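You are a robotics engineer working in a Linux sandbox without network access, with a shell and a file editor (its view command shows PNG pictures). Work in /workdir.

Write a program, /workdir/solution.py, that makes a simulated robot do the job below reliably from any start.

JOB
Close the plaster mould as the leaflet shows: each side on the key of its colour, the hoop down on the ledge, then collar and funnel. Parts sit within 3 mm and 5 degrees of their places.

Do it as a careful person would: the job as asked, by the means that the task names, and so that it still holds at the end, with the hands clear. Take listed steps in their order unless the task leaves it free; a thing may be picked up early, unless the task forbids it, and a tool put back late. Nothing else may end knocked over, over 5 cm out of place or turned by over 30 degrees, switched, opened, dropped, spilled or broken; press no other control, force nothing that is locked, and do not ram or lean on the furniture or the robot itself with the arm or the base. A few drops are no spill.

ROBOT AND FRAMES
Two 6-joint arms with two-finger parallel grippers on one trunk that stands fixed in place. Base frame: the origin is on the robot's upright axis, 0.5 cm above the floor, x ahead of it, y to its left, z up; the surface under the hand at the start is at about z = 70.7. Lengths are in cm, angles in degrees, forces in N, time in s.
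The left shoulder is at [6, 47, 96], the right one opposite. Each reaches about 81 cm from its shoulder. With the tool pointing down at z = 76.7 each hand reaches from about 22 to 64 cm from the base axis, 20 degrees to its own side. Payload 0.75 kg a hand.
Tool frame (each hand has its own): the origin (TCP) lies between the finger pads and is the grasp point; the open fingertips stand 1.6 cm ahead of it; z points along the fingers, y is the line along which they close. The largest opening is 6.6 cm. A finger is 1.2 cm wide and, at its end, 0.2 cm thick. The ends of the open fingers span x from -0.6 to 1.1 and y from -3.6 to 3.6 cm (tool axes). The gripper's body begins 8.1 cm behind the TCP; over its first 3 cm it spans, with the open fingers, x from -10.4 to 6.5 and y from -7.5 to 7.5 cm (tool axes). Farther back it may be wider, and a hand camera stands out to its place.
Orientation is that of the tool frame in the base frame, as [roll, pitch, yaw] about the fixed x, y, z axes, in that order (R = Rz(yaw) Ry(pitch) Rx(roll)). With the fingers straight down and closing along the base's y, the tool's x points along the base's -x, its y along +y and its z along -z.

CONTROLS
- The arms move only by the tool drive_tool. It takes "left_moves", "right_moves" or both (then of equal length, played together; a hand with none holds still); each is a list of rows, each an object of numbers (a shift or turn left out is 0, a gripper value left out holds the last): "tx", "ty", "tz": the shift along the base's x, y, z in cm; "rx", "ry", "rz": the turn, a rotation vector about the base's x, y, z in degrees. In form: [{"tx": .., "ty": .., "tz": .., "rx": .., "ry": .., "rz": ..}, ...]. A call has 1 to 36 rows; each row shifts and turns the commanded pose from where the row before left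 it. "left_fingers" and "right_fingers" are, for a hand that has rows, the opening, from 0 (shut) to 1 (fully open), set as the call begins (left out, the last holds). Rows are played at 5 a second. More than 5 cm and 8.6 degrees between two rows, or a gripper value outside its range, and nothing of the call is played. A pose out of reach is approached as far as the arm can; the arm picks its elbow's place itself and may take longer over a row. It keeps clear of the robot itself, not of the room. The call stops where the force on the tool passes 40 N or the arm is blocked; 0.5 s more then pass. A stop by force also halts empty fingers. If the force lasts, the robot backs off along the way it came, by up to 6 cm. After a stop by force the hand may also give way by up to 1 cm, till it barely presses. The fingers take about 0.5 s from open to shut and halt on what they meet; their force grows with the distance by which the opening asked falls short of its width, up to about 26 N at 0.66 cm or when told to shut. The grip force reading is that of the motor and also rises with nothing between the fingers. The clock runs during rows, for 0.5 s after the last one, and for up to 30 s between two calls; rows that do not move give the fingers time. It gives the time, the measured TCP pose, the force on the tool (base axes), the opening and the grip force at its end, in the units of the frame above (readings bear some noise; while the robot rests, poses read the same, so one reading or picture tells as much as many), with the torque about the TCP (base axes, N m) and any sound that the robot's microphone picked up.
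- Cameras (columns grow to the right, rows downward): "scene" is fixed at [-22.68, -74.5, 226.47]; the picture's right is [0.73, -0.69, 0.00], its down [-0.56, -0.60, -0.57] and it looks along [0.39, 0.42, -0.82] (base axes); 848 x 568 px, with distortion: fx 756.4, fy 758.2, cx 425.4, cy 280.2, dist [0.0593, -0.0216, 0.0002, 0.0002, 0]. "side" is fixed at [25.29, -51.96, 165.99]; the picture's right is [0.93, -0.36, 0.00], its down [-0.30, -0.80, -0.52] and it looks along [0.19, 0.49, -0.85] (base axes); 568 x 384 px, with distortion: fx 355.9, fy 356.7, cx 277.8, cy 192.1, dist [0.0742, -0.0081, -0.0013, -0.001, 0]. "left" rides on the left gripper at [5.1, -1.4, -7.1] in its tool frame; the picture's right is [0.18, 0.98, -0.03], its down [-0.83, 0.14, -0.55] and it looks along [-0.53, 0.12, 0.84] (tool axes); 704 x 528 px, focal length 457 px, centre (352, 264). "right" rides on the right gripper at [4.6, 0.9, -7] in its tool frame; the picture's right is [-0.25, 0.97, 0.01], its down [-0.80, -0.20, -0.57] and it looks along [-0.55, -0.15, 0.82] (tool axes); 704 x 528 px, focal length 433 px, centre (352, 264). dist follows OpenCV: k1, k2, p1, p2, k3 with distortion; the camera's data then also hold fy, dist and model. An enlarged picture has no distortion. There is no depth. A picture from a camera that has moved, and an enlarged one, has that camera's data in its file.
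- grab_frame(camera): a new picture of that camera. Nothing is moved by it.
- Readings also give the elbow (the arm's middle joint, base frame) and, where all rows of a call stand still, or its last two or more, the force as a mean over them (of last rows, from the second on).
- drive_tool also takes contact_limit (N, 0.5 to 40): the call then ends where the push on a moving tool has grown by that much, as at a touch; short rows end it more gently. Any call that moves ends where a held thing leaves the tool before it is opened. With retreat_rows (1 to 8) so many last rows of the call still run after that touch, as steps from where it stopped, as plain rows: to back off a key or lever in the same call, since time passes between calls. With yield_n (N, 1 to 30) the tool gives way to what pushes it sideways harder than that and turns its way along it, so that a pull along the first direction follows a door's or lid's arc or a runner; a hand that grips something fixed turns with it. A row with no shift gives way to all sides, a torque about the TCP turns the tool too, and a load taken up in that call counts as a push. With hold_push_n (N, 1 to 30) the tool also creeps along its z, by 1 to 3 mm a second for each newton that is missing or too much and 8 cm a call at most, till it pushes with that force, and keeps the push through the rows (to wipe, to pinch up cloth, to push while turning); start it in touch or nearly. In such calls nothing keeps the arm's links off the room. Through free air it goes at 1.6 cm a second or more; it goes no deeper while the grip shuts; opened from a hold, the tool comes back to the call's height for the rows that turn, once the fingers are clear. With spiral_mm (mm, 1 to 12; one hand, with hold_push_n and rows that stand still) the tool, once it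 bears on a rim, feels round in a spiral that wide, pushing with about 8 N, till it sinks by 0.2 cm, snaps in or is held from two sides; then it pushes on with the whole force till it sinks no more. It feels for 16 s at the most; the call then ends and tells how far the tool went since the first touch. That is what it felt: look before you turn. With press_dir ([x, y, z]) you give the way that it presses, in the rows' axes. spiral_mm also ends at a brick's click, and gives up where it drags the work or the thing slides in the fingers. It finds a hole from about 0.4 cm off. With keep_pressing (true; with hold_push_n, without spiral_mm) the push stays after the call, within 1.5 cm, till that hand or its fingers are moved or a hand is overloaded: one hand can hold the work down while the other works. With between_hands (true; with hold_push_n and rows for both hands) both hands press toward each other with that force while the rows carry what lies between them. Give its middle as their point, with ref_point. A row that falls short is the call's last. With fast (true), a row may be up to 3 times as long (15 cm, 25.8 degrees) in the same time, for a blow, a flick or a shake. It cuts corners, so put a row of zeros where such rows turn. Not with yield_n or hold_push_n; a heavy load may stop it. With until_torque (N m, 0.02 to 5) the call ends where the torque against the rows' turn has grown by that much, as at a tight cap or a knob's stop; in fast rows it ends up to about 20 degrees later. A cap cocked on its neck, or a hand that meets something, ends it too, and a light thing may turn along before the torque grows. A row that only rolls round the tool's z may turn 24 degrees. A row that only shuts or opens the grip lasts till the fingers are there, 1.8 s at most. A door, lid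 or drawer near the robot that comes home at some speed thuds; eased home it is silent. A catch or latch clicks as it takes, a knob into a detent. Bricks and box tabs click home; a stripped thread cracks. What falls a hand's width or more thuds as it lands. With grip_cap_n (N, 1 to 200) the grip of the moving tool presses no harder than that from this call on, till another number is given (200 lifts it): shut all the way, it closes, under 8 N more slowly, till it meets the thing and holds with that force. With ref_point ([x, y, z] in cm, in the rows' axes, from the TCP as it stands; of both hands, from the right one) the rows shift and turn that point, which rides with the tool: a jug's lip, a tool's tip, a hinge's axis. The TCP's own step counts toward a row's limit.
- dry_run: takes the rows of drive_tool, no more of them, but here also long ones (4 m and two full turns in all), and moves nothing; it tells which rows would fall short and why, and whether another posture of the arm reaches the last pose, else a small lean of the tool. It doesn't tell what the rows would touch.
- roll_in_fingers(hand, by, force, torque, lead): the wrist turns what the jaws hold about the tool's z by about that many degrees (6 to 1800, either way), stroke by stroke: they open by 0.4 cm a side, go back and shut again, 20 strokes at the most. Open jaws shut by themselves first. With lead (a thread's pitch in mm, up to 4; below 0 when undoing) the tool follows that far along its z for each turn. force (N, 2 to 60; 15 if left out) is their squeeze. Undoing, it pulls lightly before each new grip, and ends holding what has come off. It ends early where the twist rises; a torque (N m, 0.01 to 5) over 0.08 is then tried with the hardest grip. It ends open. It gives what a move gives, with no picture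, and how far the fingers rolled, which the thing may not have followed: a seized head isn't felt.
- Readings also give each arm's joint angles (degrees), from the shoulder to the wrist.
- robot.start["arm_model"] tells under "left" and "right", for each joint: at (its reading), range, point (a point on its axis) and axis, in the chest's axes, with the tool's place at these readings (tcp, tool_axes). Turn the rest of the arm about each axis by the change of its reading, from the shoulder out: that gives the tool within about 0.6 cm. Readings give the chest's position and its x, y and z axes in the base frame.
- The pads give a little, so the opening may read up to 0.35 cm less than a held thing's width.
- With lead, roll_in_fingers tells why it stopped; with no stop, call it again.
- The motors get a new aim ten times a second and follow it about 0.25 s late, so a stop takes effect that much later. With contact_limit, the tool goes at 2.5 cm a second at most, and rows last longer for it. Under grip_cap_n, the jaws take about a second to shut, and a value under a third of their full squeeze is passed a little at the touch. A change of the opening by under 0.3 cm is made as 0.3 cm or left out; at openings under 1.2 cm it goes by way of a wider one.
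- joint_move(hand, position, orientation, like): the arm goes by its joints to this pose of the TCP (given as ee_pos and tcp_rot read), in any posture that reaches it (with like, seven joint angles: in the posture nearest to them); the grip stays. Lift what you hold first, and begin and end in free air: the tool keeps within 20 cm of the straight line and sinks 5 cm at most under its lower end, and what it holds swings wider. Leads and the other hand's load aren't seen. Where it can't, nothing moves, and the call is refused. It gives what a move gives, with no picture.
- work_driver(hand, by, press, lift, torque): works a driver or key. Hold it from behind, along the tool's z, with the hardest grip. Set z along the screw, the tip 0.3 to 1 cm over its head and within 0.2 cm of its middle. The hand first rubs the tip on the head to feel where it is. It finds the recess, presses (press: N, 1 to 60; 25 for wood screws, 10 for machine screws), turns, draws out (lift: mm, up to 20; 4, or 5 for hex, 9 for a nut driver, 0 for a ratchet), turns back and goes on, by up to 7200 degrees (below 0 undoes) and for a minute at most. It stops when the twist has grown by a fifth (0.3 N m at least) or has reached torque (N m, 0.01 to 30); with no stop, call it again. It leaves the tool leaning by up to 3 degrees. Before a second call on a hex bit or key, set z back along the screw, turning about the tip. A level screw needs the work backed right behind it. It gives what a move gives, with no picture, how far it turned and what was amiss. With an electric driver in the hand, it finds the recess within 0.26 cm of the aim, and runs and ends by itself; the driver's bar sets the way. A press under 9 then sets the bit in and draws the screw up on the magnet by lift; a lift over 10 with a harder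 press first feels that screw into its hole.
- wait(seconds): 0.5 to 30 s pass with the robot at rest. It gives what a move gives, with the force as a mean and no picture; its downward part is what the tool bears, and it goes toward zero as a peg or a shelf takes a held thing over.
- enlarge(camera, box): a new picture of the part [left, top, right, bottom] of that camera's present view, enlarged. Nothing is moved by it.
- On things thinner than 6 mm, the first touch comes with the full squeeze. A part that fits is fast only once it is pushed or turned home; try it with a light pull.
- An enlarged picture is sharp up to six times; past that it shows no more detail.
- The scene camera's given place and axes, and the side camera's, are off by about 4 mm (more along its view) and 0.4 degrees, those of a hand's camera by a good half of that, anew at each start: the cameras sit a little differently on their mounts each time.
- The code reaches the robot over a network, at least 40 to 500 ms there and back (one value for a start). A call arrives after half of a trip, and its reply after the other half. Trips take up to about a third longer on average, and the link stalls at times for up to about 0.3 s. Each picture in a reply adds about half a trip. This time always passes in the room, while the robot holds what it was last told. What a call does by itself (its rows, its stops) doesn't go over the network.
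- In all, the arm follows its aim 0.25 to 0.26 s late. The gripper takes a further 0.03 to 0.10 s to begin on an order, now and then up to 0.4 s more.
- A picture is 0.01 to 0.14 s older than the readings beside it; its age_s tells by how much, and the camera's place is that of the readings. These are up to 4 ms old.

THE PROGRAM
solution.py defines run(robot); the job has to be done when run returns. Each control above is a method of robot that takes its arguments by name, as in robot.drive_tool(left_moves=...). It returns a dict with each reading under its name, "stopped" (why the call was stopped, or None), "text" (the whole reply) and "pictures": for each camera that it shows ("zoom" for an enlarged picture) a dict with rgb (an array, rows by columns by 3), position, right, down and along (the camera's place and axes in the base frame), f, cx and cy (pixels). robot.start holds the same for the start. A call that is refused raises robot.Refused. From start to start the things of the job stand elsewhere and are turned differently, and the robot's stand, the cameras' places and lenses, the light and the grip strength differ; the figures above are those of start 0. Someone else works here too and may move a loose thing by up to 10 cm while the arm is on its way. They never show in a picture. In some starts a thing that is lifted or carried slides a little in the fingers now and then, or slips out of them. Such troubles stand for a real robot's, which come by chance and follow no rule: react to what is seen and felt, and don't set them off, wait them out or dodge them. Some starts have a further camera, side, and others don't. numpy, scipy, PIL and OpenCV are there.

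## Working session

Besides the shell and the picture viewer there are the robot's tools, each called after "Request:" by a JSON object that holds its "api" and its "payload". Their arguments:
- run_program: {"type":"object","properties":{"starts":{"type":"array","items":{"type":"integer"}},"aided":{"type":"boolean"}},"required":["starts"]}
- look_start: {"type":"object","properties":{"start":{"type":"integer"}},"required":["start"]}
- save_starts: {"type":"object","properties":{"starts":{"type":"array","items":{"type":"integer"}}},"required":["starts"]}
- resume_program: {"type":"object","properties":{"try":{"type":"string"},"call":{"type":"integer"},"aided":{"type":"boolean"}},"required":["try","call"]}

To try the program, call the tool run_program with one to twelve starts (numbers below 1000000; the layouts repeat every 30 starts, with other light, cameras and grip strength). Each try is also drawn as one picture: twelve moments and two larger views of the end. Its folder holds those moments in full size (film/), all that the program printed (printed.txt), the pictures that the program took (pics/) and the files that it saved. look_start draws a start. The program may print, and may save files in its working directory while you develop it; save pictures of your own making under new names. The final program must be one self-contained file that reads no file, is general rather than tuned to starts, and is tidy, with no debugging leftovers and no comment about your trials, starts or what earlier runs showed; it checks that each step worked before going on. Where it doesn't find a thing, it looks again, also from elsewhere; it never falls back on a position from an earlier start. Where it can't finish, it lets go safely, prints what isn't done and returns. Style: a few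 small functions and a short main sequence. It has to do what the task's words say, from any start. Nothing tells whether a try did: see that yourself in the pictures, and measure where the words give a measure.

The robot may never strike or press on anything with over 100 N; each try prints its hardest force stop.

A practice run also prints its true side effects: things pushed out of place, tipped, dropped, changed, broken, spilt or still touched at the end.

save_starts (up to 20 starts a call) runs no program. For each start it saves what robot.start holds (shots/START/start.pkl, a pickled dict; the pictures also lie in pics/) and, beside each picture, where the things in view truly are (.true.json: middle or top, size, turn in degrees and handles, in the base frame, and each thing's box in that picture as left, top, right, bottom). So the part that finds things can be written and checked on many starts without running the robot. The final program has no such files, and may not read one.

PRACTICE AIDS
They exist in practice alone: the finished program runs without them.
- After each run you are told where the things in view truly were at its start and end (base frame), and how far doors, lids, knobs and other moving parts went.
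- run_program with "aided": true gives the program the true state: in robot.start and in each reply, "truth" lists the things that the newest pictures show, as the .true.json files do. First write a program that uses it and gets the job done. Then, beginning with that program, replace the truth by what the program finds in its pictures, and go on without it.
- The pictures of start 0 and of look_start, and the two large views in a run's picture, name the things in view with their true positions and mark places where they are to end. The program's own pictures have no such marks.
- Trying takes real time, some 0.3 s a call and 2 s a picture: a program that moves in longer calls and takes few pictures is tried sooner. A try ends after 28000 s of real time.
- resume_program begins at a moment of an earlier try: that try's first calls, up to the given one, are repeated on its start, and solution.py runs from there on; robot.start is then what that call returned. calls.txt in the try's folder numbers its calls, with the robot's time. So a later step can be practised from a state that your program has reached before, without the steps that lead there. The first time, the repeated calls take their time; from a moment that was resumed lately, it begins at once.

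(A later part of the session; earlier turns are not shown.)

```bash
cd /workdir && cat src/a_geometry.py src/b_views.py
```

```text
"""Close the plaster mould: four sides on their keys, then hoop, collar and funnel.

Models of the parts are fitted to the pictures by one Kalman filter, which also learns how the
cameras and arms are off. Each part is then carried to its seat by a planned chain of grips,
steered in by sight and checked. Lengths are in cm and angles in radians.
"""
import itertools
from collections import namedtuple
from functools import lru_cache

import cv2
import numpy as np
from numpy.linalg import inv, norm
from scipy.spatial import ConvexHull, KDTree
from scipy.spatial.transform import Rotation

DEG = np.pi / 180
X, Y, Z = range(3)
HANDS = ("left", "right")
OTHER = {"left": "right", "right": "left"}
SIGN = {"left": 1, "right": -1}
SIDES = ("red", "blue", "green", "black")
ORDER = SIDES + ("hoop", "collar", "funnel")


class Setback(Exception):
    """A step did not work out."""


# ---------------------------------------------------------------- poses

def unit(v):
    return v / np.maximum(norm(v, axis=-1, keepdims=True), 1e-12)


def pose(offset, turn=(0, 0, 0)):
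    """4x4 poses from shifts and rotation vectors."""
    offset, turn = np.broadcast_arrays(np.array(offset, float), np.array(turn, float))
    T = np.tile(np.eye(4), offset.shape[:-1] + (1, 1))
    T[..., :3, :3] = Rotation.from_rotvec(turn.reshape(-1, 3).copy()).as_matrix().reshape(T[..., :3, :3].shape)
    T[..., :3, 3] = offset
    return T


def shift(x=0.0, y=0.0, z=0.0):
    T = np.eye(4)
    T[:3, 3] = x, y, z
    return T


def rot(axis, angle):
    i, j = (axis + 1) % 3, (axis + 2) % 3
    T = np.tile(np.eye(4), np.shape(angle) + (1, 1))
    T[..., i, i] = T[..., j, j] = np.cos(angle)
    T[..., j, i], T[..., i, j] = np.sin(angle), -np.sin(angle)
    return T


def apply(T, points):
    """Points (n, 3) carried by each of the poses T."""
    return points @ np.swapaxes(T[..., :3, :3], -1, -2) + T[..., None, :3, 3]


def at(T, point):
    return T[..., :3, :3] @ point + T[..., :3, 3]


def local(T, points):
    """Points of the base frame, seen from the single pose T."""
    return (points - T[:3, 3]) @ T[:3, :3]


def nudge(twist, centre):
    """The motion that shifts by twist[:3] and turns by twist[3:] about a centre."""
    return pose(twist[..., :3] + centre, twist[..., 3:]) @ shift(*-centre)


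def twist_between(A, B, centre):
    """The twist about a centre that carries pose A to pose B."""
    M = B @ inv(A)
    return np.r_[at(M, centre) - centre, cv2.Rodrigues(M[:3, :3])[0].ravel()]


def box(xs, ys, zs):
    return np.array(list(itertools.product(xs, ys, zs)), float)


def thin(items, count):
    """At most count of the items, evenly picked."""
    return items[np.linspace(0, len(items) - 1, min(count, len(items))).astype(int)]


def in_batches(function, items, size):
    """The function's results for the items, worked out a few at a time to spare memory."""
    return np.concatenate([function(items[first:first + size]) for first in range(0, max(len(items), 1), size)])


# ---------------------------------------------------------------- shapes

class Hull:
    """A convex body."""

    def __init__(self, corners):
        self.corners = corners
        planes = np.unique(ConvexHull(corners).equations.round(5), axis=0)
        self.normals, self.offsets = planes[:, :3], planes[:, 3]

    def distance(self, points):
        flat = in_batches(lambda p: (self.normals @ p.T + self.offsets[:, None]).max(0), points.reshape(-1, 3), 4000)
        return flat.reshape(points.shape[:-1])

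    def hides(self, points, eye, margin):
        """Which points the body, grown by a margin, hides from the eye."""
        height = points @ self.normals.T + self.offsets - margin
        rate = (eye - points) @ self.normals.T + 1e-9
        enter = np.where(rate < 0, -height / rate, 0).max(1)
        leave = np.where(rate > 0, -height / rate, 1).min(1)
        return enter < leave


COLOURS = ("plaster",) + SIDES + ("orange", "sky", "unknown")
BLOCK_FACES = ([3, 2, 1, 0], [4, 5, 6, 7], [0, 1, 5, 4], [1, 2, 6, 5], [2, 3, 7, 6], [3, 0, 4, 7])
FULL_TURN = np.arange(0, 360, 6.0)


def block(bearing, bottom, top):
    """Corners of a radial block; each end is (inner r, outer r, inner half-width, outer half-width, z)."""
    corners = [p for r0, r1, w0, w1, z in (bottom, top)
               for p in ((r0, -w0, z), (r1, -w1, z), (r1, w1, z), (r0, w0, z))]
    return apply(rot(Z, bearing * DEG), np.array(corners))


class Shape:
    """A part at scale 1: an (r, z) profile swept about z, with blocks on it."""

    def __init__(self, colour, profile, bearings=FULL_TURN, paint=None, blocks=()):
        self.colour = COLOURS.index(colour)
        self.half_angle = None if bearings is FULL_TURN else bearings[-1] * DEG
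        self.blocks = [Hull(corners) for corners, _ in blocks]
        self.tabulate(np.array(profile))
        corners, faces, colours = self.mesh(profile, bearings, paint or {}, blocks)
        normals = unit(np.array([np.cross(corners[f], np.roll(corners[f], -1, 0)).sum(0) for f in faces]))
        self.centre = (corners.min(0) + corners.max(0)) / 2
        self.radius = norm(corners - self.centre, axis=1).max()
        self.sample_edges(corners, faces, normals, colours)
        known = np.flatnonzero(colours != COLOURS.index("unknown"))
        self.spots = np.array([corners[faces[i]].mean(0) for i in known])
        self.spot_normals, self.spot_colours = normals[known], colours[known]
        self.marks = (self.spot_colours != self.colour) | (known >= len(faces) - 6 * len(blocks))
        self.skin = self.edges[np.unique((self.edges / 1.2).round(), axis=0, return_index=True)[1]]
        self.aspects = {}

    def mesh(self, profile, bearings, paint, blocks):
        n, m = len(bearings), len(profile)
        corners = [(r * np.cos(a), r * np.sin(a), z) for a in bearings * DEG for r, z in profile]
        faces, colours = [], []
        for i, k in itertools.product(range(n - bool(self.half_angle)), range(m)):
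            ahead, above = (i + 1) % n, (k + 1) % m
            faces.append([i * m + k, ahead * m + k, ahead * m + above, i * m + above])
            colours.append(paint.get((i, k)))
        if self.half_angle:
            faces += [list(range(m)), list(range(n * m - 1, (n - 1) * m - 1, -1))]
            colours += [None, None]
        for points, colour in blocks:
            faces += [[len(corners) + i for i in face] for face in BLOCK_FACES]
            colours += [colour] * 6
            corners += list(points)
        return np.array(corners), faces, np.array([COLOURS.index(c) if c else self.colour for c in colours])

    def sample_edges(self, corners, faces, normals, colours):
        owner = {ends: i for i, face in enumerate(faces) for ends in zip(face, face[1:] + face[:1])}
        samples = []
        for (a, b), face in owner.items():
            length = norm(corners[a] - corners[b])
            if a < b and length > 0.12 and "unknown" not in (COLOURS[colours[face]], COLOURS[colours[owner[b, a]]]):
                count = max(1, round(length / 0.4))
                samples += [(a, b, face, owner[b, a], (k + 0.5) / count) for k in range(count)]
        samples = np.array(samples)
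        a, b, left, right = samples[:, :4].T.astype(int)
        self.edges = corners[a] + (corners[b] - corners[a]) * samples[:, 4:]
        self.tangents = unit(corners[b] - corners[a])
        self.flanks = np.stack([normals[left], normals[right]])
        self.sharp = (self.flanks.prod(0).sum(1) < 0.91) | (colours[left] != colours[right])

    def tabulate(self, profile):
        """Signed distances to the profile, on a grid of 0.02 cm."""
        profile[profile[:, 0] < 0.02, 0] = -1
        inside = np.zeros((1000, 1000), np.uint8)
        cv2.fillPoly(inside, [np.round((profile + (0, 6)) * 50 * 16).astype(np.int32)], 1, shift=4)
        self.table = (cv2.distanceTransform(1 - inside, cv2.DIST_L2, 5)
                      - cv2.distanceTransform(inside, cv2.DIST_L2, 5)) / 50

    def distance(self, points):
        x, y, z = np.moveaxis(points, -1, 0)
        d = self.table[np.clip((z + 6) * 50 + 0.5, 0, 999).astype(int),
                       np.minimum(np.hypot(x, y) * 50 + 0.5, 999).astype(int)]
        if self.half_angle:
            d = np.maximum(d, np.abs(y) * np.cos(self.half_angle) - x * np.sin(self.half_angle))
        for hull in self.blocks:
            d = np.minimum(d, hull.distance(points))
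        return d

    def hides(self, points, eye):
        """Which points the part hides from the eye."""
        rays = unit(eye - points)
        nearest = np.maximum(((self.centre - points) * rays).sum(1), 0)
        near = norm(points + rays * nearest[:, None] - self.centre, axis=1) < self.radius
        steps = np.maximum(nearest[near, None] - self.radius, 0.1) + np.arange(0, 2 * self.radius, 0.25)
        near[near] = self.distance(points[near, None] + rays[near, None] * steps[..., None]).min(1) < -0.03
        return near

    def aspect(self, eye):
        """Indices of the edge samples and of the surface spots that show from the eye."""
        facing = ((eye - self.edges) * self.flanks).sum(2) > 0
        edges = np.flatnonzero((facing[0] != facing[1]) | (facing[0] & self.sharp))
        edges = edges[~self.hides(self.edges[edges] + 0.06 * unit(self.flanks[:, edges].sum(0)), eye)]
        spots = np.flatnonzero((unit(eye - self.spots) * self.spot_normals).sum(1) > 0.2)
        return edges, spots[~self.hides(self.spots[spots] + 0.06 * self.spot_normals[spots], eye)]

    def rough_aspect(self, eye):
        """The aspect from about that direction, remembered."""
        key = tuple((unit(eye - self.centre) * 6).round())
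        if key not in self.aspects:
            self.aspects[key] = self.aspect(self.centre + 12 * np.array(key))
        return self.aspects[key]


SEAT_BEARING = {"red": 45, "blue": 135, "green": 225, "black": 315}
STRIPE_BEARING = {"red": -22.5, "blue": -7.5, "green": 7.5, "black": 22.5}
FOOT_TOP, KEY_HEIGHT, SIDE_BASE, LEDGE, SIDE_HEIGHT = 2.346, 0.845, 2.44, 3.32, 8.048
COLLAR_SPIGOT, COLLAR_HEIGHT, FUNNEL_SPOUT, FUNNEL_HEIGHT = 0.624, 2.525, 1.33, 5.495


def side_shape(name=None):
    """A side with the stripe of that colour, or a plain one."""
    profile = [(2.846, 0), (4.3, 0), (6.054, 0), (6.054, 0.83), (6.054, LEDGE), (5.489, LEDGE), (5.489, 7.478),
               (5.3, SIDE_HEIGHT), (3.492, SIDE_HEIGHT), (3.474, 6.44), (3.439, 4.83), (3.347, 3.22), (3.125, 1.61)]
    if name is None:
        return Shape("plaster", profile, np.linspace(-44.49, 44.49, 16))
    middle = STRIPE_BEARING[name]
    before = round((middle + 45) / 6)
    bearings = np.r_[np.linspace(-44.49, middle - 6.57, before), middle, np.linspace(middle + 6.57, 44.49, 15 - before)]
    paint = {(i, k): name if k > 2 else "unknown" for i in (before - 1, before) for k in (1, 2, 3, 5, 7)}
    return Shape("plaster", profile, bearings, paint)


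def make_shapes():
    keys = [(block(SEAT_BEARING[name] + STRIPE_BEARING[name], (4.647, 6.666, 0.539, 0.778, FOOT_TOP),
                   (4.866, 6.506, 0.386, 0.518, FOOT_TOP + KEY_HEIGHT)), name) for name in SIDES]
    ears = [(block(bearing, (5.95, 8.292, 0.641, 0.641, 0.072), (5.95, 8.292, 0.641, 0.641, 1.573)), "orange")
            for bearing in (0, 180)]
    shapes = {name: side_shape(name) for name in SIDES}
    shapes["side"] = side_shape()
    shapes["foot"] = Shape("plaster", [(0.01, 0), (7, 0), (7, FOOT_TOP), (2.733, FOOT_TOP), (2.664, 2.981),
                                       (0.01, 2.981)], blocks=keys)
    shapes["hoop"] = Shape("orange", [(5.654, 0), (6.043, 0), (6.043, 1.673), (5.571, 1.673)], blocks=ears)
    shapes["collar"] = Shape("plaster", [(2.436, 0), (3.1, 0), (3.3, COLLAR_SPIGOT), (5.304, COLLAR_SPIGOT),
                                         (5.304, COLLAR_HEIGHT), (2.593, COLLAR_HEIGHT), (2.436, 2.268)])
    shapes["funnel"] = Shape("sky", [(2.06, 0), (2.268, 0), (2.268, FUNNEL_SPOUT), (3.13, FUNNEL_SPOUT), (4.543, 3.97),
                                     (4.543, FUNNEL_HEIGHT), (4.234, FUNNEL_HEIGHT), (4.234, 3.97), (2.82, 1.61),
                                     (2.06, 1.61)])
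    return shapes


SHAPES = make_shapes()


# ---------------------------------------------------------------- the robot's body

UPPER_ARM, FOREARM, HAND_LENGTH, ELBOW_OFFSET = 30.59, 30.0, 19.98, 11.31 * DEG
FULL_GAP, PINCH_POINT = 6.6, (0.4, 0, 1)
JOINT_SENSE = {"left": np.array([-1, 1, 1, -1, 1, -1]), "right": np.ones(6)}
JOINT_LOW = np.array([-120, -95, 5, -150, 12, -170]) * DEG
JOINT_HIGH = np.array([120, 70, 170, 150, 122, 170]) * DEG
FINGER_SECTIONS = (  # z, x from, x to, y of the inner face, y of the back
    (1.6, -0.15, 0.87, 0.0, 0.2), (0.0, -0.8, 1.1, 0.1, 0.85), (-2.5, -1.75, 1.95, 0.35, 1.9),
    (-5.0, -2.7, 2.8, 0.6, 2.6), (-7.3, -2.7, 2.0, 0.7, 2.65))
FINGER = np.array([p for z, x0, x1, inner, back in FINGER_SECTIONS
                   for p in ((x0, inner, z), (x1, inner, z), (0.8 * x1, back, z), (0.8 * x0, back, z))])
FINGERS = {side: Hull(FINGER * (1, side, 1)) for side in (1, -1)}
PALM = [Hull(box((-3.7, 1.9), (-7.5, 7.5), (-10, -7.3))), Hull(box((-2.7, 2.7), (-2.7, 2.7), (-22, -10))),
        Hull(box((-11.3, -2.7), (-2.6, 2.6), (-15, -9.5)))]
HAND_CAMERA = Hull(box((4.3, 6.5), (-2.2, 2.2), (-8.8, -6.8)))
UPPER_ARM_HULL = Hull(np.r_[box((-3, 3), (-4, 4), (0, 33)), box((9,), (-4, 4), (27, 33))])
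FOREARM_HULL = Hull(box((-2.7, 2.7), (-3.2, 3.2), (-3, 32)))


def shoulder(hand):
    return np.array([6.0, 47.0 * SIGN[hand], 96.0])


def links(hand, q):
    """Poses of the upper arm, the forearm and the tool at the joint angles q."""
    q = np.moveaxis(q, -1, 0)
    upper = shift(*shoulder(hand)) @ rot(Z, q[0]) @ rot(Y, q[1])
    fore = upper @ shift(6, 0, 30) @ rot(Y, q[2])
    return upper, fore, fore @ shift(z=FOREARM) @ rot(Z, q[3]) @ rot(Y, q[4]) @ rot(Z, q[5]) @ shift(z=HAND_LENGTH)


def joints_for(hand, T):
    """Joint angles that bring the tool to the poses T; out of reach, the elbow comes out straight."""
    wrist = T[..., :3, 3] - HAND_LENGTH * T[..., :3, 2] - shoulder(hand)
    reach = norm(wrist, axis=-1)
    bend = np.arccos(np.clip((reach ** 2 - UPPER_ARM ** 2 - FOREARM ** 2) / (2 * UPPER_ARM * FOREARM), -1, 1))
    waist = np.arctan2(wrist[..., 1], wrist[..., 0])
    lift = (np.arccos(wrist[..., 2] / reach) - ELBOW_OFFSET
            - np.arctan2(FOREARM * np.sin(bend), UPPER_ARM + FOREARM * np.cos(bend)))
    elbow = bend + ELBOW_OFFSET
    W = rot(Y, -lift - elbow) @ rot(Z, -waist) @ T
    return np.stack([waist, lift, elbow, np.arctan2(W[..., 1, 2], W[..., 0, 2]),
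                     np.arccos(np.clip(W[..., 2, 2], -1, 1)), np.arctan2(W[..., 2, 1], -W[..., 2, 0])], -1)
# ---------------------------------------------------------------- pictures

Posture = namedtuple("Posture", "q gap")


def ramp(value, zero, one):
    return np.clip((value - zero) / (one - zero), 0, 1)


def white_of(rgb, fallback):
    """The colour of the whitest things in a picture, if it shows any."""
    pixels = rgb.reshape(-1, 3)[::7]
    white = np.median(pixels[pixels.min(1) >= np.percentile(pixels.min(1), 98.5)], axis=0)
    return white if white.min() > max(0.75 * white.max(), 0.85 * fallback.min()) else fallback


def colour_maps(image):
    """How well each pixel of a white-balanced picture fits each of COLOURS."""
    r, g, b = cv2.split(image + 0.02)
    high, low = np.maximum(np.maximum(r, g), b), np.minimum(np.minimum(r, g), b)
    return np.stack([
        ramp(low / high, 0.69, 0.84) * ramp(r - 2 * np.maximum(b - r, -0.025), 0.32, 0.43),
        ramp(r / g, 1.5, 1.9) * ramp(b / g, 0.6, 0.8),
        ramp(b / r, 1.35, 1.7) * ramp(b / g, 1.15, 1.3),
        ramp(g / r, 1.15, 1.4) * ramp(g / b, 1.05, 1.2),
        ramp(high, 0.48, 0.36) * ramp(low / high, 0.55, 0.7),
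        np.maximum(ramp(r / g, 1.36, 1.52) * ramp(r / b, 1.6, 2.0), ramp(r, 0.96, 1.0) * ramp(r / b, 2.2, 2.6)),
        ramp(b / r, 1.35, 1.65)])


class View:
    """One picture, with the postures of the arms when it was taken."""

    def __init__(self, camera, picture, postures, white):
        self.camera, self.postures = camera, postures
        self.image = cv2.GaussianBlur((picture["rgb"] / white).astype(np.float32), (0, 0), 0.8)
        self.size = np.array(self.image.shape[1::-1])
        self.f, self.centre = picture["f"], np.array([picture["cx"], picture["cy"]])
        axes = np.array([picture["right"], picture["down"], picture["along"]]).T
        self.mount = pose(picture["position"], Rotation.from_matrix(axes).as_rotvec())
        if camera in HANDS:
            self.mount = inv(links(camera, postures[camera].q)[2]) @ self.mount
        self.colours = colour_maps(self.image)
        self.edge_maps = {}

    def pixels(self, points):
        """Picture places of points given in the camera's frame."""
        return points[..., :2] / np.maximum(points[..., 2:], 0.1) * self.f + self.centre

    def indices(self, points):
        uv = np.clip(self.pixels(points) + 0.5, 0, self.size - 1).astype(int)
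        return uv[..., 1], uv[..., 0]

    def edge_distances(self, colour):
        """Pixel distances to the nearest edge beside that colour, for eight directions of its normal."""
        if colour not in self.edge_maps:
            slopes = np.stack([cv2.Sobel(self.image, -1, 1, 0), cv2.Sobel(self.image, -1, 0, 1)])
            dx, dy = np.take_along_axis(slopes, (slopes ** 2).sum(0).argmax(2)[None, ..., None], 3)[..., 0]
            edges = cv2.Canny(np.int16(dx * 1000), np.int16(dy * 1000), 80, 170, L2gradient=True) > 0
            edges &= cv2.dilate(self.colours[colour], np.ones((5, 5))) > 0.5
            direction = np.arctan2(dy[edges], dx[edges]) / np.pi * 8
            blank = np.ones((8,) + edges.shape, np.uint8)
            blank[:, edges] = np.abs((direction - np.arange(8)[:, None] + 4) % 8 - 4) > 1
            self.edge_maps[colour] = np.stack([cv2.distanceTransform(b, cv2.DIST_L2, 3).clip(0, 255).round()
                                               .astype(np.uint8) for b in blank])
        return self.edge_maps[colour]

    def find_edges(self, uv, normals, spread, colour):
        """How far along its normal the likeliest edge lies from each place, and how clear it is."""
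        reach = int(min(2.5 * spread + 3, 60))
        steps = np.arange(-reach, reach + 1.0)
        along = normals[:, ::-1] * (1, -1)
        lines = [np.float32(uv[:, None] + k * along[:, None] + normals[:, None] * steps[:, None]) for k in (0, -1.5, 1.5)]
        profile = sum(cv2.remap(self.image, line, None, cv2.INTER_LINEAR, None, cv2.BORDER_REPLICATE) for line in lines)
        beside = cv2.dilate(cv2.remap(self.colours[colour], lines[0], None, cv2.INTER_LINEAR), np.ones((1, 9)))
        slope = norm(np.gradient(profile / 3, axis=1), axis=2)
        before, here, after = slope[:, :-2], slope[:, 1:-1], slope[:, 2:]
        clarity = (here > before) * (here >= after) * beside[:, 1:-1] * ramp(here, 0.008, 0.04)
        offset = steps[1:-1] + 0.5 * (before - after) / np.minimum(before - 2 * here + after, -1e-6)
        best = np.arange(len(uv)), (clarity * np.exp(-0.5 * (steps[1:-1] / (1.3 * spread + 1)) ** 2)).argmax(1)
        return offset[best].clip(-reach, reach), clarity[best]
```

```bash
cd /workdir && cat src/c_world.py
```

```text
# ---------------------------------------------------------------- what is where

def spread(distance, degrees):
    return np.repeat([distance, degrees * DEG], 3)


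WORK_CENTRE = np.array([52.0, 0.0, 72.2])
BOARD_THICKNESS = 1.03
BOARD = Hull(box((-38, 38), (-12.3, 12.3), (-5, 0)))
LEAFLET = Hull(np.r_[box((-21.5, 21.5), (14.5, 34), (-1,)), box((-21.5, 21.5), (29.7, 31), (25.7,))])
JOINT_ERROR = np.array([1.0, 0.9, 1.5, 2.0, 2.5, 3.0]) * DEG
PRIOR = {"scene": spread(0.6, 0.4), "side": spread(0.6, 0.4), "scale": np.array([0.04]),
         **{hand: np.r_[JOINT_ERROR, spread(0.2, 0.3), spread(0.22, 0.3)] for hand in HANDS},
         **{name: spread(1, 10) for name in ("foot",) + ORDER}}


class World:
    """A Kalman filter over the poses and the scale of the parts and the errors of cameras and arms."""

    def __init__(self):
        ends = np.cumsum([len(s) for s in PRIOR.values()])
        self.slots = {key: np.arange(end - len(s), end) for (key, s), end in zip(PRIOR.items(), ends)}
        self.x = np.zeros(ends[-1])
        self.P = np.diag(np.concatenate(list(PRIOR.values())) ** 2)
        self.postures, self.anchors, self.holders, self.mishaps = {}, {}, {}, []
        self.board, self.leaflet = shift(*WORK_CENTRE) @ rot(Z, -90 * DEG), None

    @property
    def scale(self):
        return 1.03 + self.error("scale")[0]

    def error(self, key):
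        return self.x[self.slots[key]]

    def loosen(self, key, amount):
        slots = self.slots[key][:len(amount)]
        self.P[slots, slots] += amount ** 2

    def jog(self, name, amount):
        """Allow for a part having been pushed by that much; the foot stays level."""
        self.loosen(name, amount * ((1, 1, 0.6, 0.03, 0.03, 1) if name == "foot" else 1))

    def put(self, name, T, amount, hand=None):
        """Start afresh with a part at the pose T; with a hand, it rides along with that hand."""
        if name == "foot":
            T = shift(*T[:3, 3]) @ rot(Z, np.arctan2(T[1, 0], T[0, 0]))
        self.anchors[name], self.holders[name] = inv(self.tool(hand)) @ T if hand else T, hand
        slots = self.slots[name]
        self.x[slots] = self.P[slots] = self.P[:, slots] = 0
        self.jog(name, amount)

    def forget(self, name):
        self.anchors.pop(name, None)
        self.holders.pop(name, None)

    def held_by(self, hand):
        return next((name for name, holder in self.holders.items() if holder == hand), None)

    def arm(self, hand, q):
        base = nudge(self.error(hand)[6:12], WORK_CENTRE)
        return [base @ T for T in links(hand, q + self.error(hand)[:6])]

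    def tool(self, hand, q=None):
        return self.arm(hand, self.postures[hand].q if q is None else q)[2]

    def joints(self, hand, T):
        """The joint readings at which the tool is truly at the poses T."""
        return joints_for(hand, inv(nudge(self.error(hand)[6:12], WORK_CENTRE)) @ T) - self.error(hand)[:6]

    def camera(self, view):
        error = self.error(view.camera)
        mount = view.mount @ pose(error[-6:-3], error[-3:])
        return self.tool(view.camera, view.postures[view.camera].q) @ mount if view.camera in HANDS else mount

    def pose_of(self, name):
        T = self.anchors[name] @ nudge(self.error(name), SHAPES[name].centre)
        return self.tool(self.holders[name]) @ T if self.holders[name] else T

    def middle(self, name, T=None):
        return at(self.pose_of(name) if T is None else T, SHAPES[name].centre * self.scale)

    def hulls(self, hand, posture):
        """The arm's convex pieces with their poses: two fingers, then the rest."""
        upper, fore, tool = self.arm(hand, posture.q)
        return ([(hull, tool @ shift(y=side * posture.gap / 2)) for side, hull in FINGERS.items()]
                + [(hull, tool) for hull in PALM + [HAND_CAMERA]] + [(FOREARM_HULL, fore), (UPPER_ARM_HULL, upper)])

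    def shows(self, view, points, but=None):
        """Which points lie in the picture, outside the dark of the mould, and hidden by nothing but the named part."""
        C, flat = self.camera(view), points.reshape(-1, 3)
        eye, seen = C[:3, 3], local(C, flat)
        uv = view.pixels(seen)
        free = (seen[:, 2] > 2) & (uv > 3).all(1) & (uv < view.size - 4).all(1)
        bodies = [] if self.leaflet is None else [(LEAFLET, self.leaflet, 0.5)]
        if "foot" in self.anchors:
            x, y, z = local(self.pose_of("foot"), flat).T / self.scale
            free &= (np.abs(np.hypot(x, y) - 3.25) > 0.45) | (z > FOOT_TOP + SIDE_HEIGHT - 0.5)
        for hand, posture in view.postures.items():
            pieces = self.hulls(hand, posture)
            bodies += [(*piece, 0.15) for piece in pieces[:2]]
            bodies += [(*piece, 0.7) for piece in pieces[2:] if hand != view.camera]
        for hull, T, margin in bodies:
            free[free] = ~hull.hides(local(T, flat[free]), local(T, eye), margin)
        for name in self.anchors.keys() - {but}:
            T = self.pose_of(name)
            free[free] = ~SHAPES[name].hides(local(T, flat[free]) / self.scale, local(T, eye) / self.scale)
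        return free.reshape(points.shape[:-1])

    def jacobian(self, key, pose_now, centre):
        """The twist about a centre that a pose makes for each of the state's numbers under the key."""
        J, T = np.zeros((6, len(self.x))), pose_now()
        for i in self.slots[key]:
            self.x[i] += 1e-3
            J[:, i] = twist_between(T, pose_now(), centre) * 1e3
            self.x[i] -= 1e-3
        return J

    def outline(self, view, name):
        """Indices of the part's edge samples that show in the view."""
        T, shape = self.pose_of(name), SHAPES[name]
        edges = shape.aspect(local(T, self.camera(view)[:3, 3]) / self.scale)[0]
        return edges[self.shows(view, apply(T, shape.edges[edges] * self.scale), name)]

    def measure(self, view, name, edges, J, reach):
        """For edge samples: their gradients in the state, their offsets in the picture (cm), weights."""
        T, C, shape = self.pose_of(name), self.camera(view), SHAPES[name]
        points = apply(T, shape.edges[edges] * self.scale)
        seen = local(C, points)
        across = np.cross(seen, shape.tangents[edges] @ T[:3, :3].T @ C[:3, :3])
        across /= norm(across[:, :2], axis=1, keepdims=True) + 1e-9
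        gradient = across @ C[:3, :3].T
        H = np.c_[gradient, np.cross(points - WORK_CENTRE, gradient)] @ J
        H[:, self.slots["scale"][0]] = (gradient * (points - T[:3, 3])).sum(1) / self.scale
        pixel = seen[:, 2] / view.f
        doubt = min(np.sqrt(((H @ self.P) * H).sum(1).mean()) + 0.02, reach)
        offsets, clarity = view.find_edges(view.pixels(seen), across[:, :2], doubt / pixel.mean(), shape.colour)
        return H, offsets * pixel, clarity / max(1, clarity.sum() / 30), 0.025 + 0.4 * pixel

    def fit(self, views, prior=None):
        """Update the filter with the edges of all known parts; prior is the state before any rough alignment."""
        prior = self.x.copy() if prior is None else prior
        part_moves = {name: sum(self.jacobian(key, lambda: self.pose_of(name), WORK_CENTRE)
                                for key in (name, hand) if key) for name, hand in self.holders.items()}
        camera_moves = [self.jacobian(v.camera, lambda: self.camera(v), WORK_CENTRE) for v in views]
        known = information = inv(self.P)
        for step, reach in enumerate((0.35, 0.25, 0.16, 0.1, 0.06, 0.04)):
            if step % 3 == 0:
                sights = [(view, name, self.outline(view, name), J - K)
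                          for view, K in zip(views, camera_moves) for name, J in part_moves.items()]
            rows = [self.measure(*sight, reach) for sight in sights if len(sight[2]) >= 12]
            if not rows:
                break
            H, offsets, clarity, noise = map(np.concatenate, zip(*rows))
            wanted = offsets + H @ (self.x - prior)
            for slack in (reach, reach / 2, reach / 4):
                weights = clarity / noise ** 2 / (1 + ((wanted - H @ (self.x - prior)) / (noise + slack)) ** 2) ** 2
                information = known + (H.T * weights) @ H
                self.x = prior + np.linalg.solve(information, (H.T * weights) @ wanted)
        self.P = inv(information)
        self.P = (self.P + self.P.T) / 2


class Matcher:
    """Rates how well a shape fits some views, near each of several poses; a held part turns about the fingertips."""

    def __init__(self, world, views, kind, bases):
        self.shape, self.bases, self.sights = SHAPES[kind], bases, []
        hand = world.holders.get(kind)
        self.centre = at(world.tool(hand), PINCH_POINT) if hand else world.middle(kind, bases).mean(0)
        self.evidence, self.caution = np.zeros(len(bases)), 0.06 * len(views)
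        for view in views:
            C = world.camera(view)
            aspects = [self.shape.rough_aspect(local(T, C[:3, 3])) for T in bases]
            edges = np.array([np.resize(thin(e, 70), 70) for e, _ in aspects])
            spots = np.array([self.pick_spots(s) for _, s in aspects])
            points = apply(bases, np.hstack([self.shape.edges[edges], self.shape.spots[spots]]) * world.scale)
            showing = world.shows(view, points, kind)
            if showing.mean() > 0.1:
                tangents = self.shape.tangents[edges] @ np.swapaxes(bases[:, :3, :3], 1, 2) @ C[:3, :3]
                across = np.cross(local(C, points[:, :70]), tangents)
                directions = np.round(np.arctan2(across[..., 1], across[..., 0]) / np.pi * 8).astype(int) % 8
                self.sights.append((view, inv(C), points, showing, directions, self.shape.spot_colours[spots]))
                self.evidence += showing[:, :70].mean(1)

    def pick_spots(self, spots):
        return np.resize(np.r_[thin(spots[self.shape.marks[spots]], 10), thin(spots, 20)], 30)

    def __call__(self, moves, blur):
        """Scores from 0 to 1 for each base pose under each move; edges count if within about blur."""
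        total = np.zeros((len(self.bases), moves.shape[-3]))
        for view, into_camera, points, showing, directions, colours in self.sights:
            seen = apply(np.float32(into_camera @ moves), np.float32(points[:, None]))
            v, u = view.indices(seen)
            gaps = view.edge_distances(self.shape.colour)[directions[:, None], v[..., :70], u[..., :70]]
            near = 1 / (1 + (gaps / (0.7 + blur * view.f / max(seen[:, 0, :, 2].mean(), 1))) ** 2)
            right = view.colours[colours[:, None], v[..., 70:], u[..., 70:]] * showing[:, None, 70:]
            fill = (right.sum(2) + 0.5) / (showing[:, 70:].sum(1)[:, None] + 1)
            total += (near * showing[:, None, :70]).mean(2) * fill
        return total / (self.evidence[:, None] + self.caution + 1e-6)

    def climb(self, covariance, blur):
        """The best twist for each base pose, drawn from a covariance and narrowed down, and its score."""
        rng, count = np.random.default_rng(0), len(self.bases)
        best = np.zeros((count, 12, 6))
        for step in range(9):
            centred = best - best.mean(1, keepdims=True)
            root = np.linalg.cholesky(covariance * 0.3 ** step + np.swapaxes(centred, 1, 2) @ centred / 24)
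            parents = np.repeat(best, 60 if step == 0 else 16, axis=1)
            twists = np.hstack([best, parents + rng.normal(size=parents.shape) @ np.swapaxes(root, 1, 2)])
            scores = self(nudge(twists, self.centre), max(blur * 0.7 ** step, 0.12))
            odds = scores - 0.002 * ((twists @ inv(covariance)) * twists).sum(2)
            top = np.arange(count)[:, None], np.argsort(-odds, axis=1)[:, :12]
            best = twists[top]
        return best[:, 0], scores[top][:, 0]


def rate(world, views, name, T=None):
    """How well the part fits the views at a pose, and how much of it they show."""
    matcher = Matcher(world, views, name, (world.pose_of(name) if T is None else T)[None])
    return matcher(np.eye(4)[None], 0.12)[0, 0], matcher.evidence[0]


def best_spins(world, views, kind, T):
    """The three turns of a nearly round part about its axis that fit best."""
    spun = T @ rot(Z, np.arange(0, 360, 5) * DEG)
    return spun[np.argsort(-Matcher(world, views, kind, spun)(np.eye(4)[None], 0.3)[:, 0])[:3]]


def refine(world, views, kind, poses, amount):
    """The score and the pose of the best fit near any of the poses."""
    for share in (1, 0.35):
        matcher = Matcher(world, views, kind, poses)
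        twists, scores = matcher.climb(np.diag((amount * share) ** 2), amount[0] * share)
        poses = nudge(twists, matcher.centre) @ poses
        if kind in ("foot", "hoop") and share == 1 and len(poses) > 1:
            poses = best_spins(world, views, kind, poses[scores.argmax()])
    return scores.max(), poses[scores.argmax()]


def align(world, view):
    """Correct a camera roughly, by a resting part that it shows well; says whether the view is of use."""
    matchers = {name: Matcher(world, [view], name, world.pose_of(name)[None])
                for name, hand in world.holders.items() if not hand}
    doubt = np.inf
    for name in sorted(matchers, key=lambda name: -matchers[name].evidence[0] * SHAPES[name].radius)[:3]:
        matcher = matchers[name]
        if matcher.evidence[0] < 0.35 and np.isfinite(doubt):
            break
        K = (world.jacobian(view.camera, lambda: world.camera(view), matcher.centre)
             - world.jacobian(name, lambda: world.pose_of(name), matcher.centre))
        K[3:, world.slots[name]] = 0
        covariance = K @ world.P @ K.T
        doubt = np.sqrt(np.trace(covariance[:3, :3]))
        if doubt < 0.35 or matcher.evidence[0] < 0.35:
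            break
        twists, scores = matcher.climb(covariance * 1.5, min(doubt, 1.5))
        if scores[0] > 0.35:
            world.x -= world.P @ K.T @ np.linalg.solve(covariance, twists[0])
            return True
    return doubt < 0.6


# ---------------------------------------------------------------- finding things

SIDE_RESTS = (0, -93, 98)
REST_TILTS = {"side": SIDE_RESTS, "funnel": (0, 58, 180), "collar": (0, 180)}
YAW_STEPS = {"side": np.arange(0, 360, 15), "foot": np.arange(-10, 11, 10), "hoop": np.arange(0, 180, 30),
             "collar": np.zeros(1), "funnel": np.arange(0, 360, 20)}
TABLE_GRID = np.stack(np.meshgrid(np.arange(-58, 58, 0.5), np.arange(-24, 32, 0.5), [1.2], indexing="ij"), -1)[:, :, 0]


def resting(world, kind, place, turns):
    """Poses of a part that rests, turned so against the board, with its middle over a place."""
    poses = world.board @ turns
    poses[:, :3, 3] += (*place[:2], world.board[2, 3] + 26) - world.middle(kind, poses)
    for _ in range(14):
        poses[:, 2, 3] -= clearance(world, apply(poses, SHAPES[kind].skin * world.scale), kind).min(1)
    return poses


def rests(world, kind, T):
    """Whether a part at that pose lies on the table, the board or the mould."""
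    x, y, z = local(world.board, world.middle(kind, T))
    gap = clearance(world, apply(T, SHAPES[kind].skin * world.scale), kind).min()
    return kind == "foot" or abs(gap) < 0.9 and (z < 8 or np.hypot(x, y) < 9)


def likely_places(world, views, kind):
    """Places on the table where the views agree on seeing the part's colour, other than on known parts."""
    shape = SHAPES[kind]
    points = apply(world.board, TABLE_GRID)
    votes, voters = 0, min(0.25 * len(views), 1)
    for view in views:
        C = world.camera(view)
        rays = points - C[:3, 3]
        showing = world.shows(view, points - rays / rays[..., 2:])
        votes += showing * view.colours[shape.colour][view.indices(local(C, points))]
        voters += showing
    width = {"hoop": 25, "foot": 21, "collar": 17}.get(kind, 9)
    agreement = (votes / voters) ** 2
    heat = cv2.blur(agreement, (width, width)) - cv2.blur(agreement, (3 * width, 3 * width))
    if kind == "foot":
        heat *= (np.abs(TABLE_GRID[..., :2]) < (32, 14)).all(2)
    if world.leaflet is not None:
        x, y, _ = np.moveaxis(local(world.leaflet, points), -1, 0)
        heat *= (np.abs(x) > 23) | (y < 13)
    places, least = [], max(0.2 * heat.max(), 0.004)
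    while heat.max() > least and len(places) < (40 if kind == "foot" else 16):
        places.append(points[np.unravel_index(heat.argmax(), heat.shape)])
        heat[norm(points - places[-1], axis=2) < 4.5] = 0
    return places


def candidates(world, views, kind, count, any_way_up=False):
    """Distinct (score, pose) of a shape, of which count rest on the table; the best first."""
    turns = np.concatenate([rot(Z, YAW_STEPS[kind] * DEG) @ rot(Y, tilt * DEG) for tilt in REST_TILTS.get(kind, (0,))])
    places = likely_places(world, views, kind)
    if any_way_up and kind != "foot":
        random_turns = Rotation.random(700 if kind == "side" else 150, random_state=0).as_rotvec()
        turns, places = np.vstack([turns, pose((0, 0, 0), random_turns)]), places[:4 * count]
        places += list(apply(world.board, box((-4, 0, 4), (-4, 0, 4), (0,))[::2]))
    steps = np.linspace(-3, 3, 9)
    moves, rough = pose(box(steps, steps, (0,))), []
    for place in places:
        bases = resting(world, kind, place, turns)
        scores = in_batches(lambda batch: Matcher(world, views, kind, batch)(moves, 0.5), bases, 72)
        top = np.argsort(-scores.max(1))[:6 if kind == "side" else 3]
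        rough.append((scores.max(), moves[scores.argmax(1)[top]] @ bases[top]))
    rough = sorted(rough, key=lambda r: -r[0])[:count + 5]
    found = []
    for score, T in sorted((refine(world, views, kind, poses, spread(0.5, 7)) for _, poses in rough), key=lambda r: -r[0]):
        taken = [U for _, U in found] + [world.pose_of(name) for name in SIDES if kind == "side" and name in world.anchors]
        apart = all(norm(world.middle(kind, T) - world.middle(kind, U)) > 2.8 for U in taken)
        if score > 0.3 and apart and rests(world, kind, T):
            found.append((score, T))
    return found


def stripe_shows(world, views, name, T):
    """How far a side at that pose bears the stripe of that name; a quarter where no view tells."""
    shape, hits = SHAPES[name], [0.25] * 2
    for view in views:
        C = world.camera(view)
        spots = shape.aspect(local(T, C[:3, 3]) / world.scale)[1]
        points = apply(T, shape.spots[spots[shape.spot_colours[spots] != shape.colour]] * world.scale)
        where = view.indices(local(C, points[world.shows(view, points)]))
        hits += list(view.colours[COLOURS.index(name)][where])
    return np.mean(hits)


def find_foot(world, views):
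    """Place the foot by the view that shows it best."""
    found = [hit for view in views for hit in candidates(world, [view], "foot", 1)]
    score, T = max(found, key=lambda hit: hit[0], default=(0, None))
    if score > 0.45:
        world.put("foot", T, spread(2.5, 4))


def find_leaflet(world, views):
    """Find where the leaflet stands behind the board: white within its outline, and not just outside it."""
    x, z, _ = box((-22, -20.2, -12, -4, 4, 12, 20.2, 22), (-0.6, 0.9, 6, 12, 18, 25.3, 27.3), (0,)).T
    face, sign = np.c_[x, 15 + 0.577 * z, z - 1], np.where((np.abs(x) < 21) & (0 < z) & (z < 26), 1, -1)
    world.leaflet, T = None, world.board
    for reach, counts in (((36, 0, 0), (49, 1, 1)), ((2, 4, 9), (5, 9, 7)), ((0.7, 0.7, 2), (5, 5, 5))):
        steps = box(*(np.linspace(-r, r, n) for r, n in zip(reach, counts)))
        poses = T @ nudge(np.c_[steps[:, :2], 0 * steps, steps[:, 2] * DEG], face.mean(0))
        points = apply(poses, face)
        white = sum(world.shows(view, points) * (view.colours[0][view.indices(local(world.camera(view), points))] - 0.5)
                    for view in views)
        T = poses[(white @ sign).argmax()]
    world.leaflet = T


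def find_parts(world, views, any_way_up):
    """Search the views for the parts whose places aren't known."""
    for name in ("foot", "hoop", "funnel", "collar"):
        if name not in world.anchors:
            for score, T in candidates(world, views, name, 1, any_way_up)[:1]:
                if score > 0.42:
                    world.put(name, T, spread(0.3, 4))
    missing = [name for name in SIDES if name not in world.anchors]
    found = [(score, T, {name: stripe_shows(world, views, name, T) for name in missing})
             for score, T in (candidates(world, views, "side", len(missing), any_way_up) if missing else [])]
    for score, T, stripes in sorted(found, key=lambda f: (max(f[2].values()) <= 0.35, -f[0] - 0.5 * max(f[2].values()))):
        name = max(missing, key=stripes.get, default=None)
        if name and (stripes[name] > 0.35 or stripes[name] > 0.1 and len(missing) == 1 and score > 0.6):
            world.put(name, T, spread(0.3, 4))
            missing.remove(name)
```

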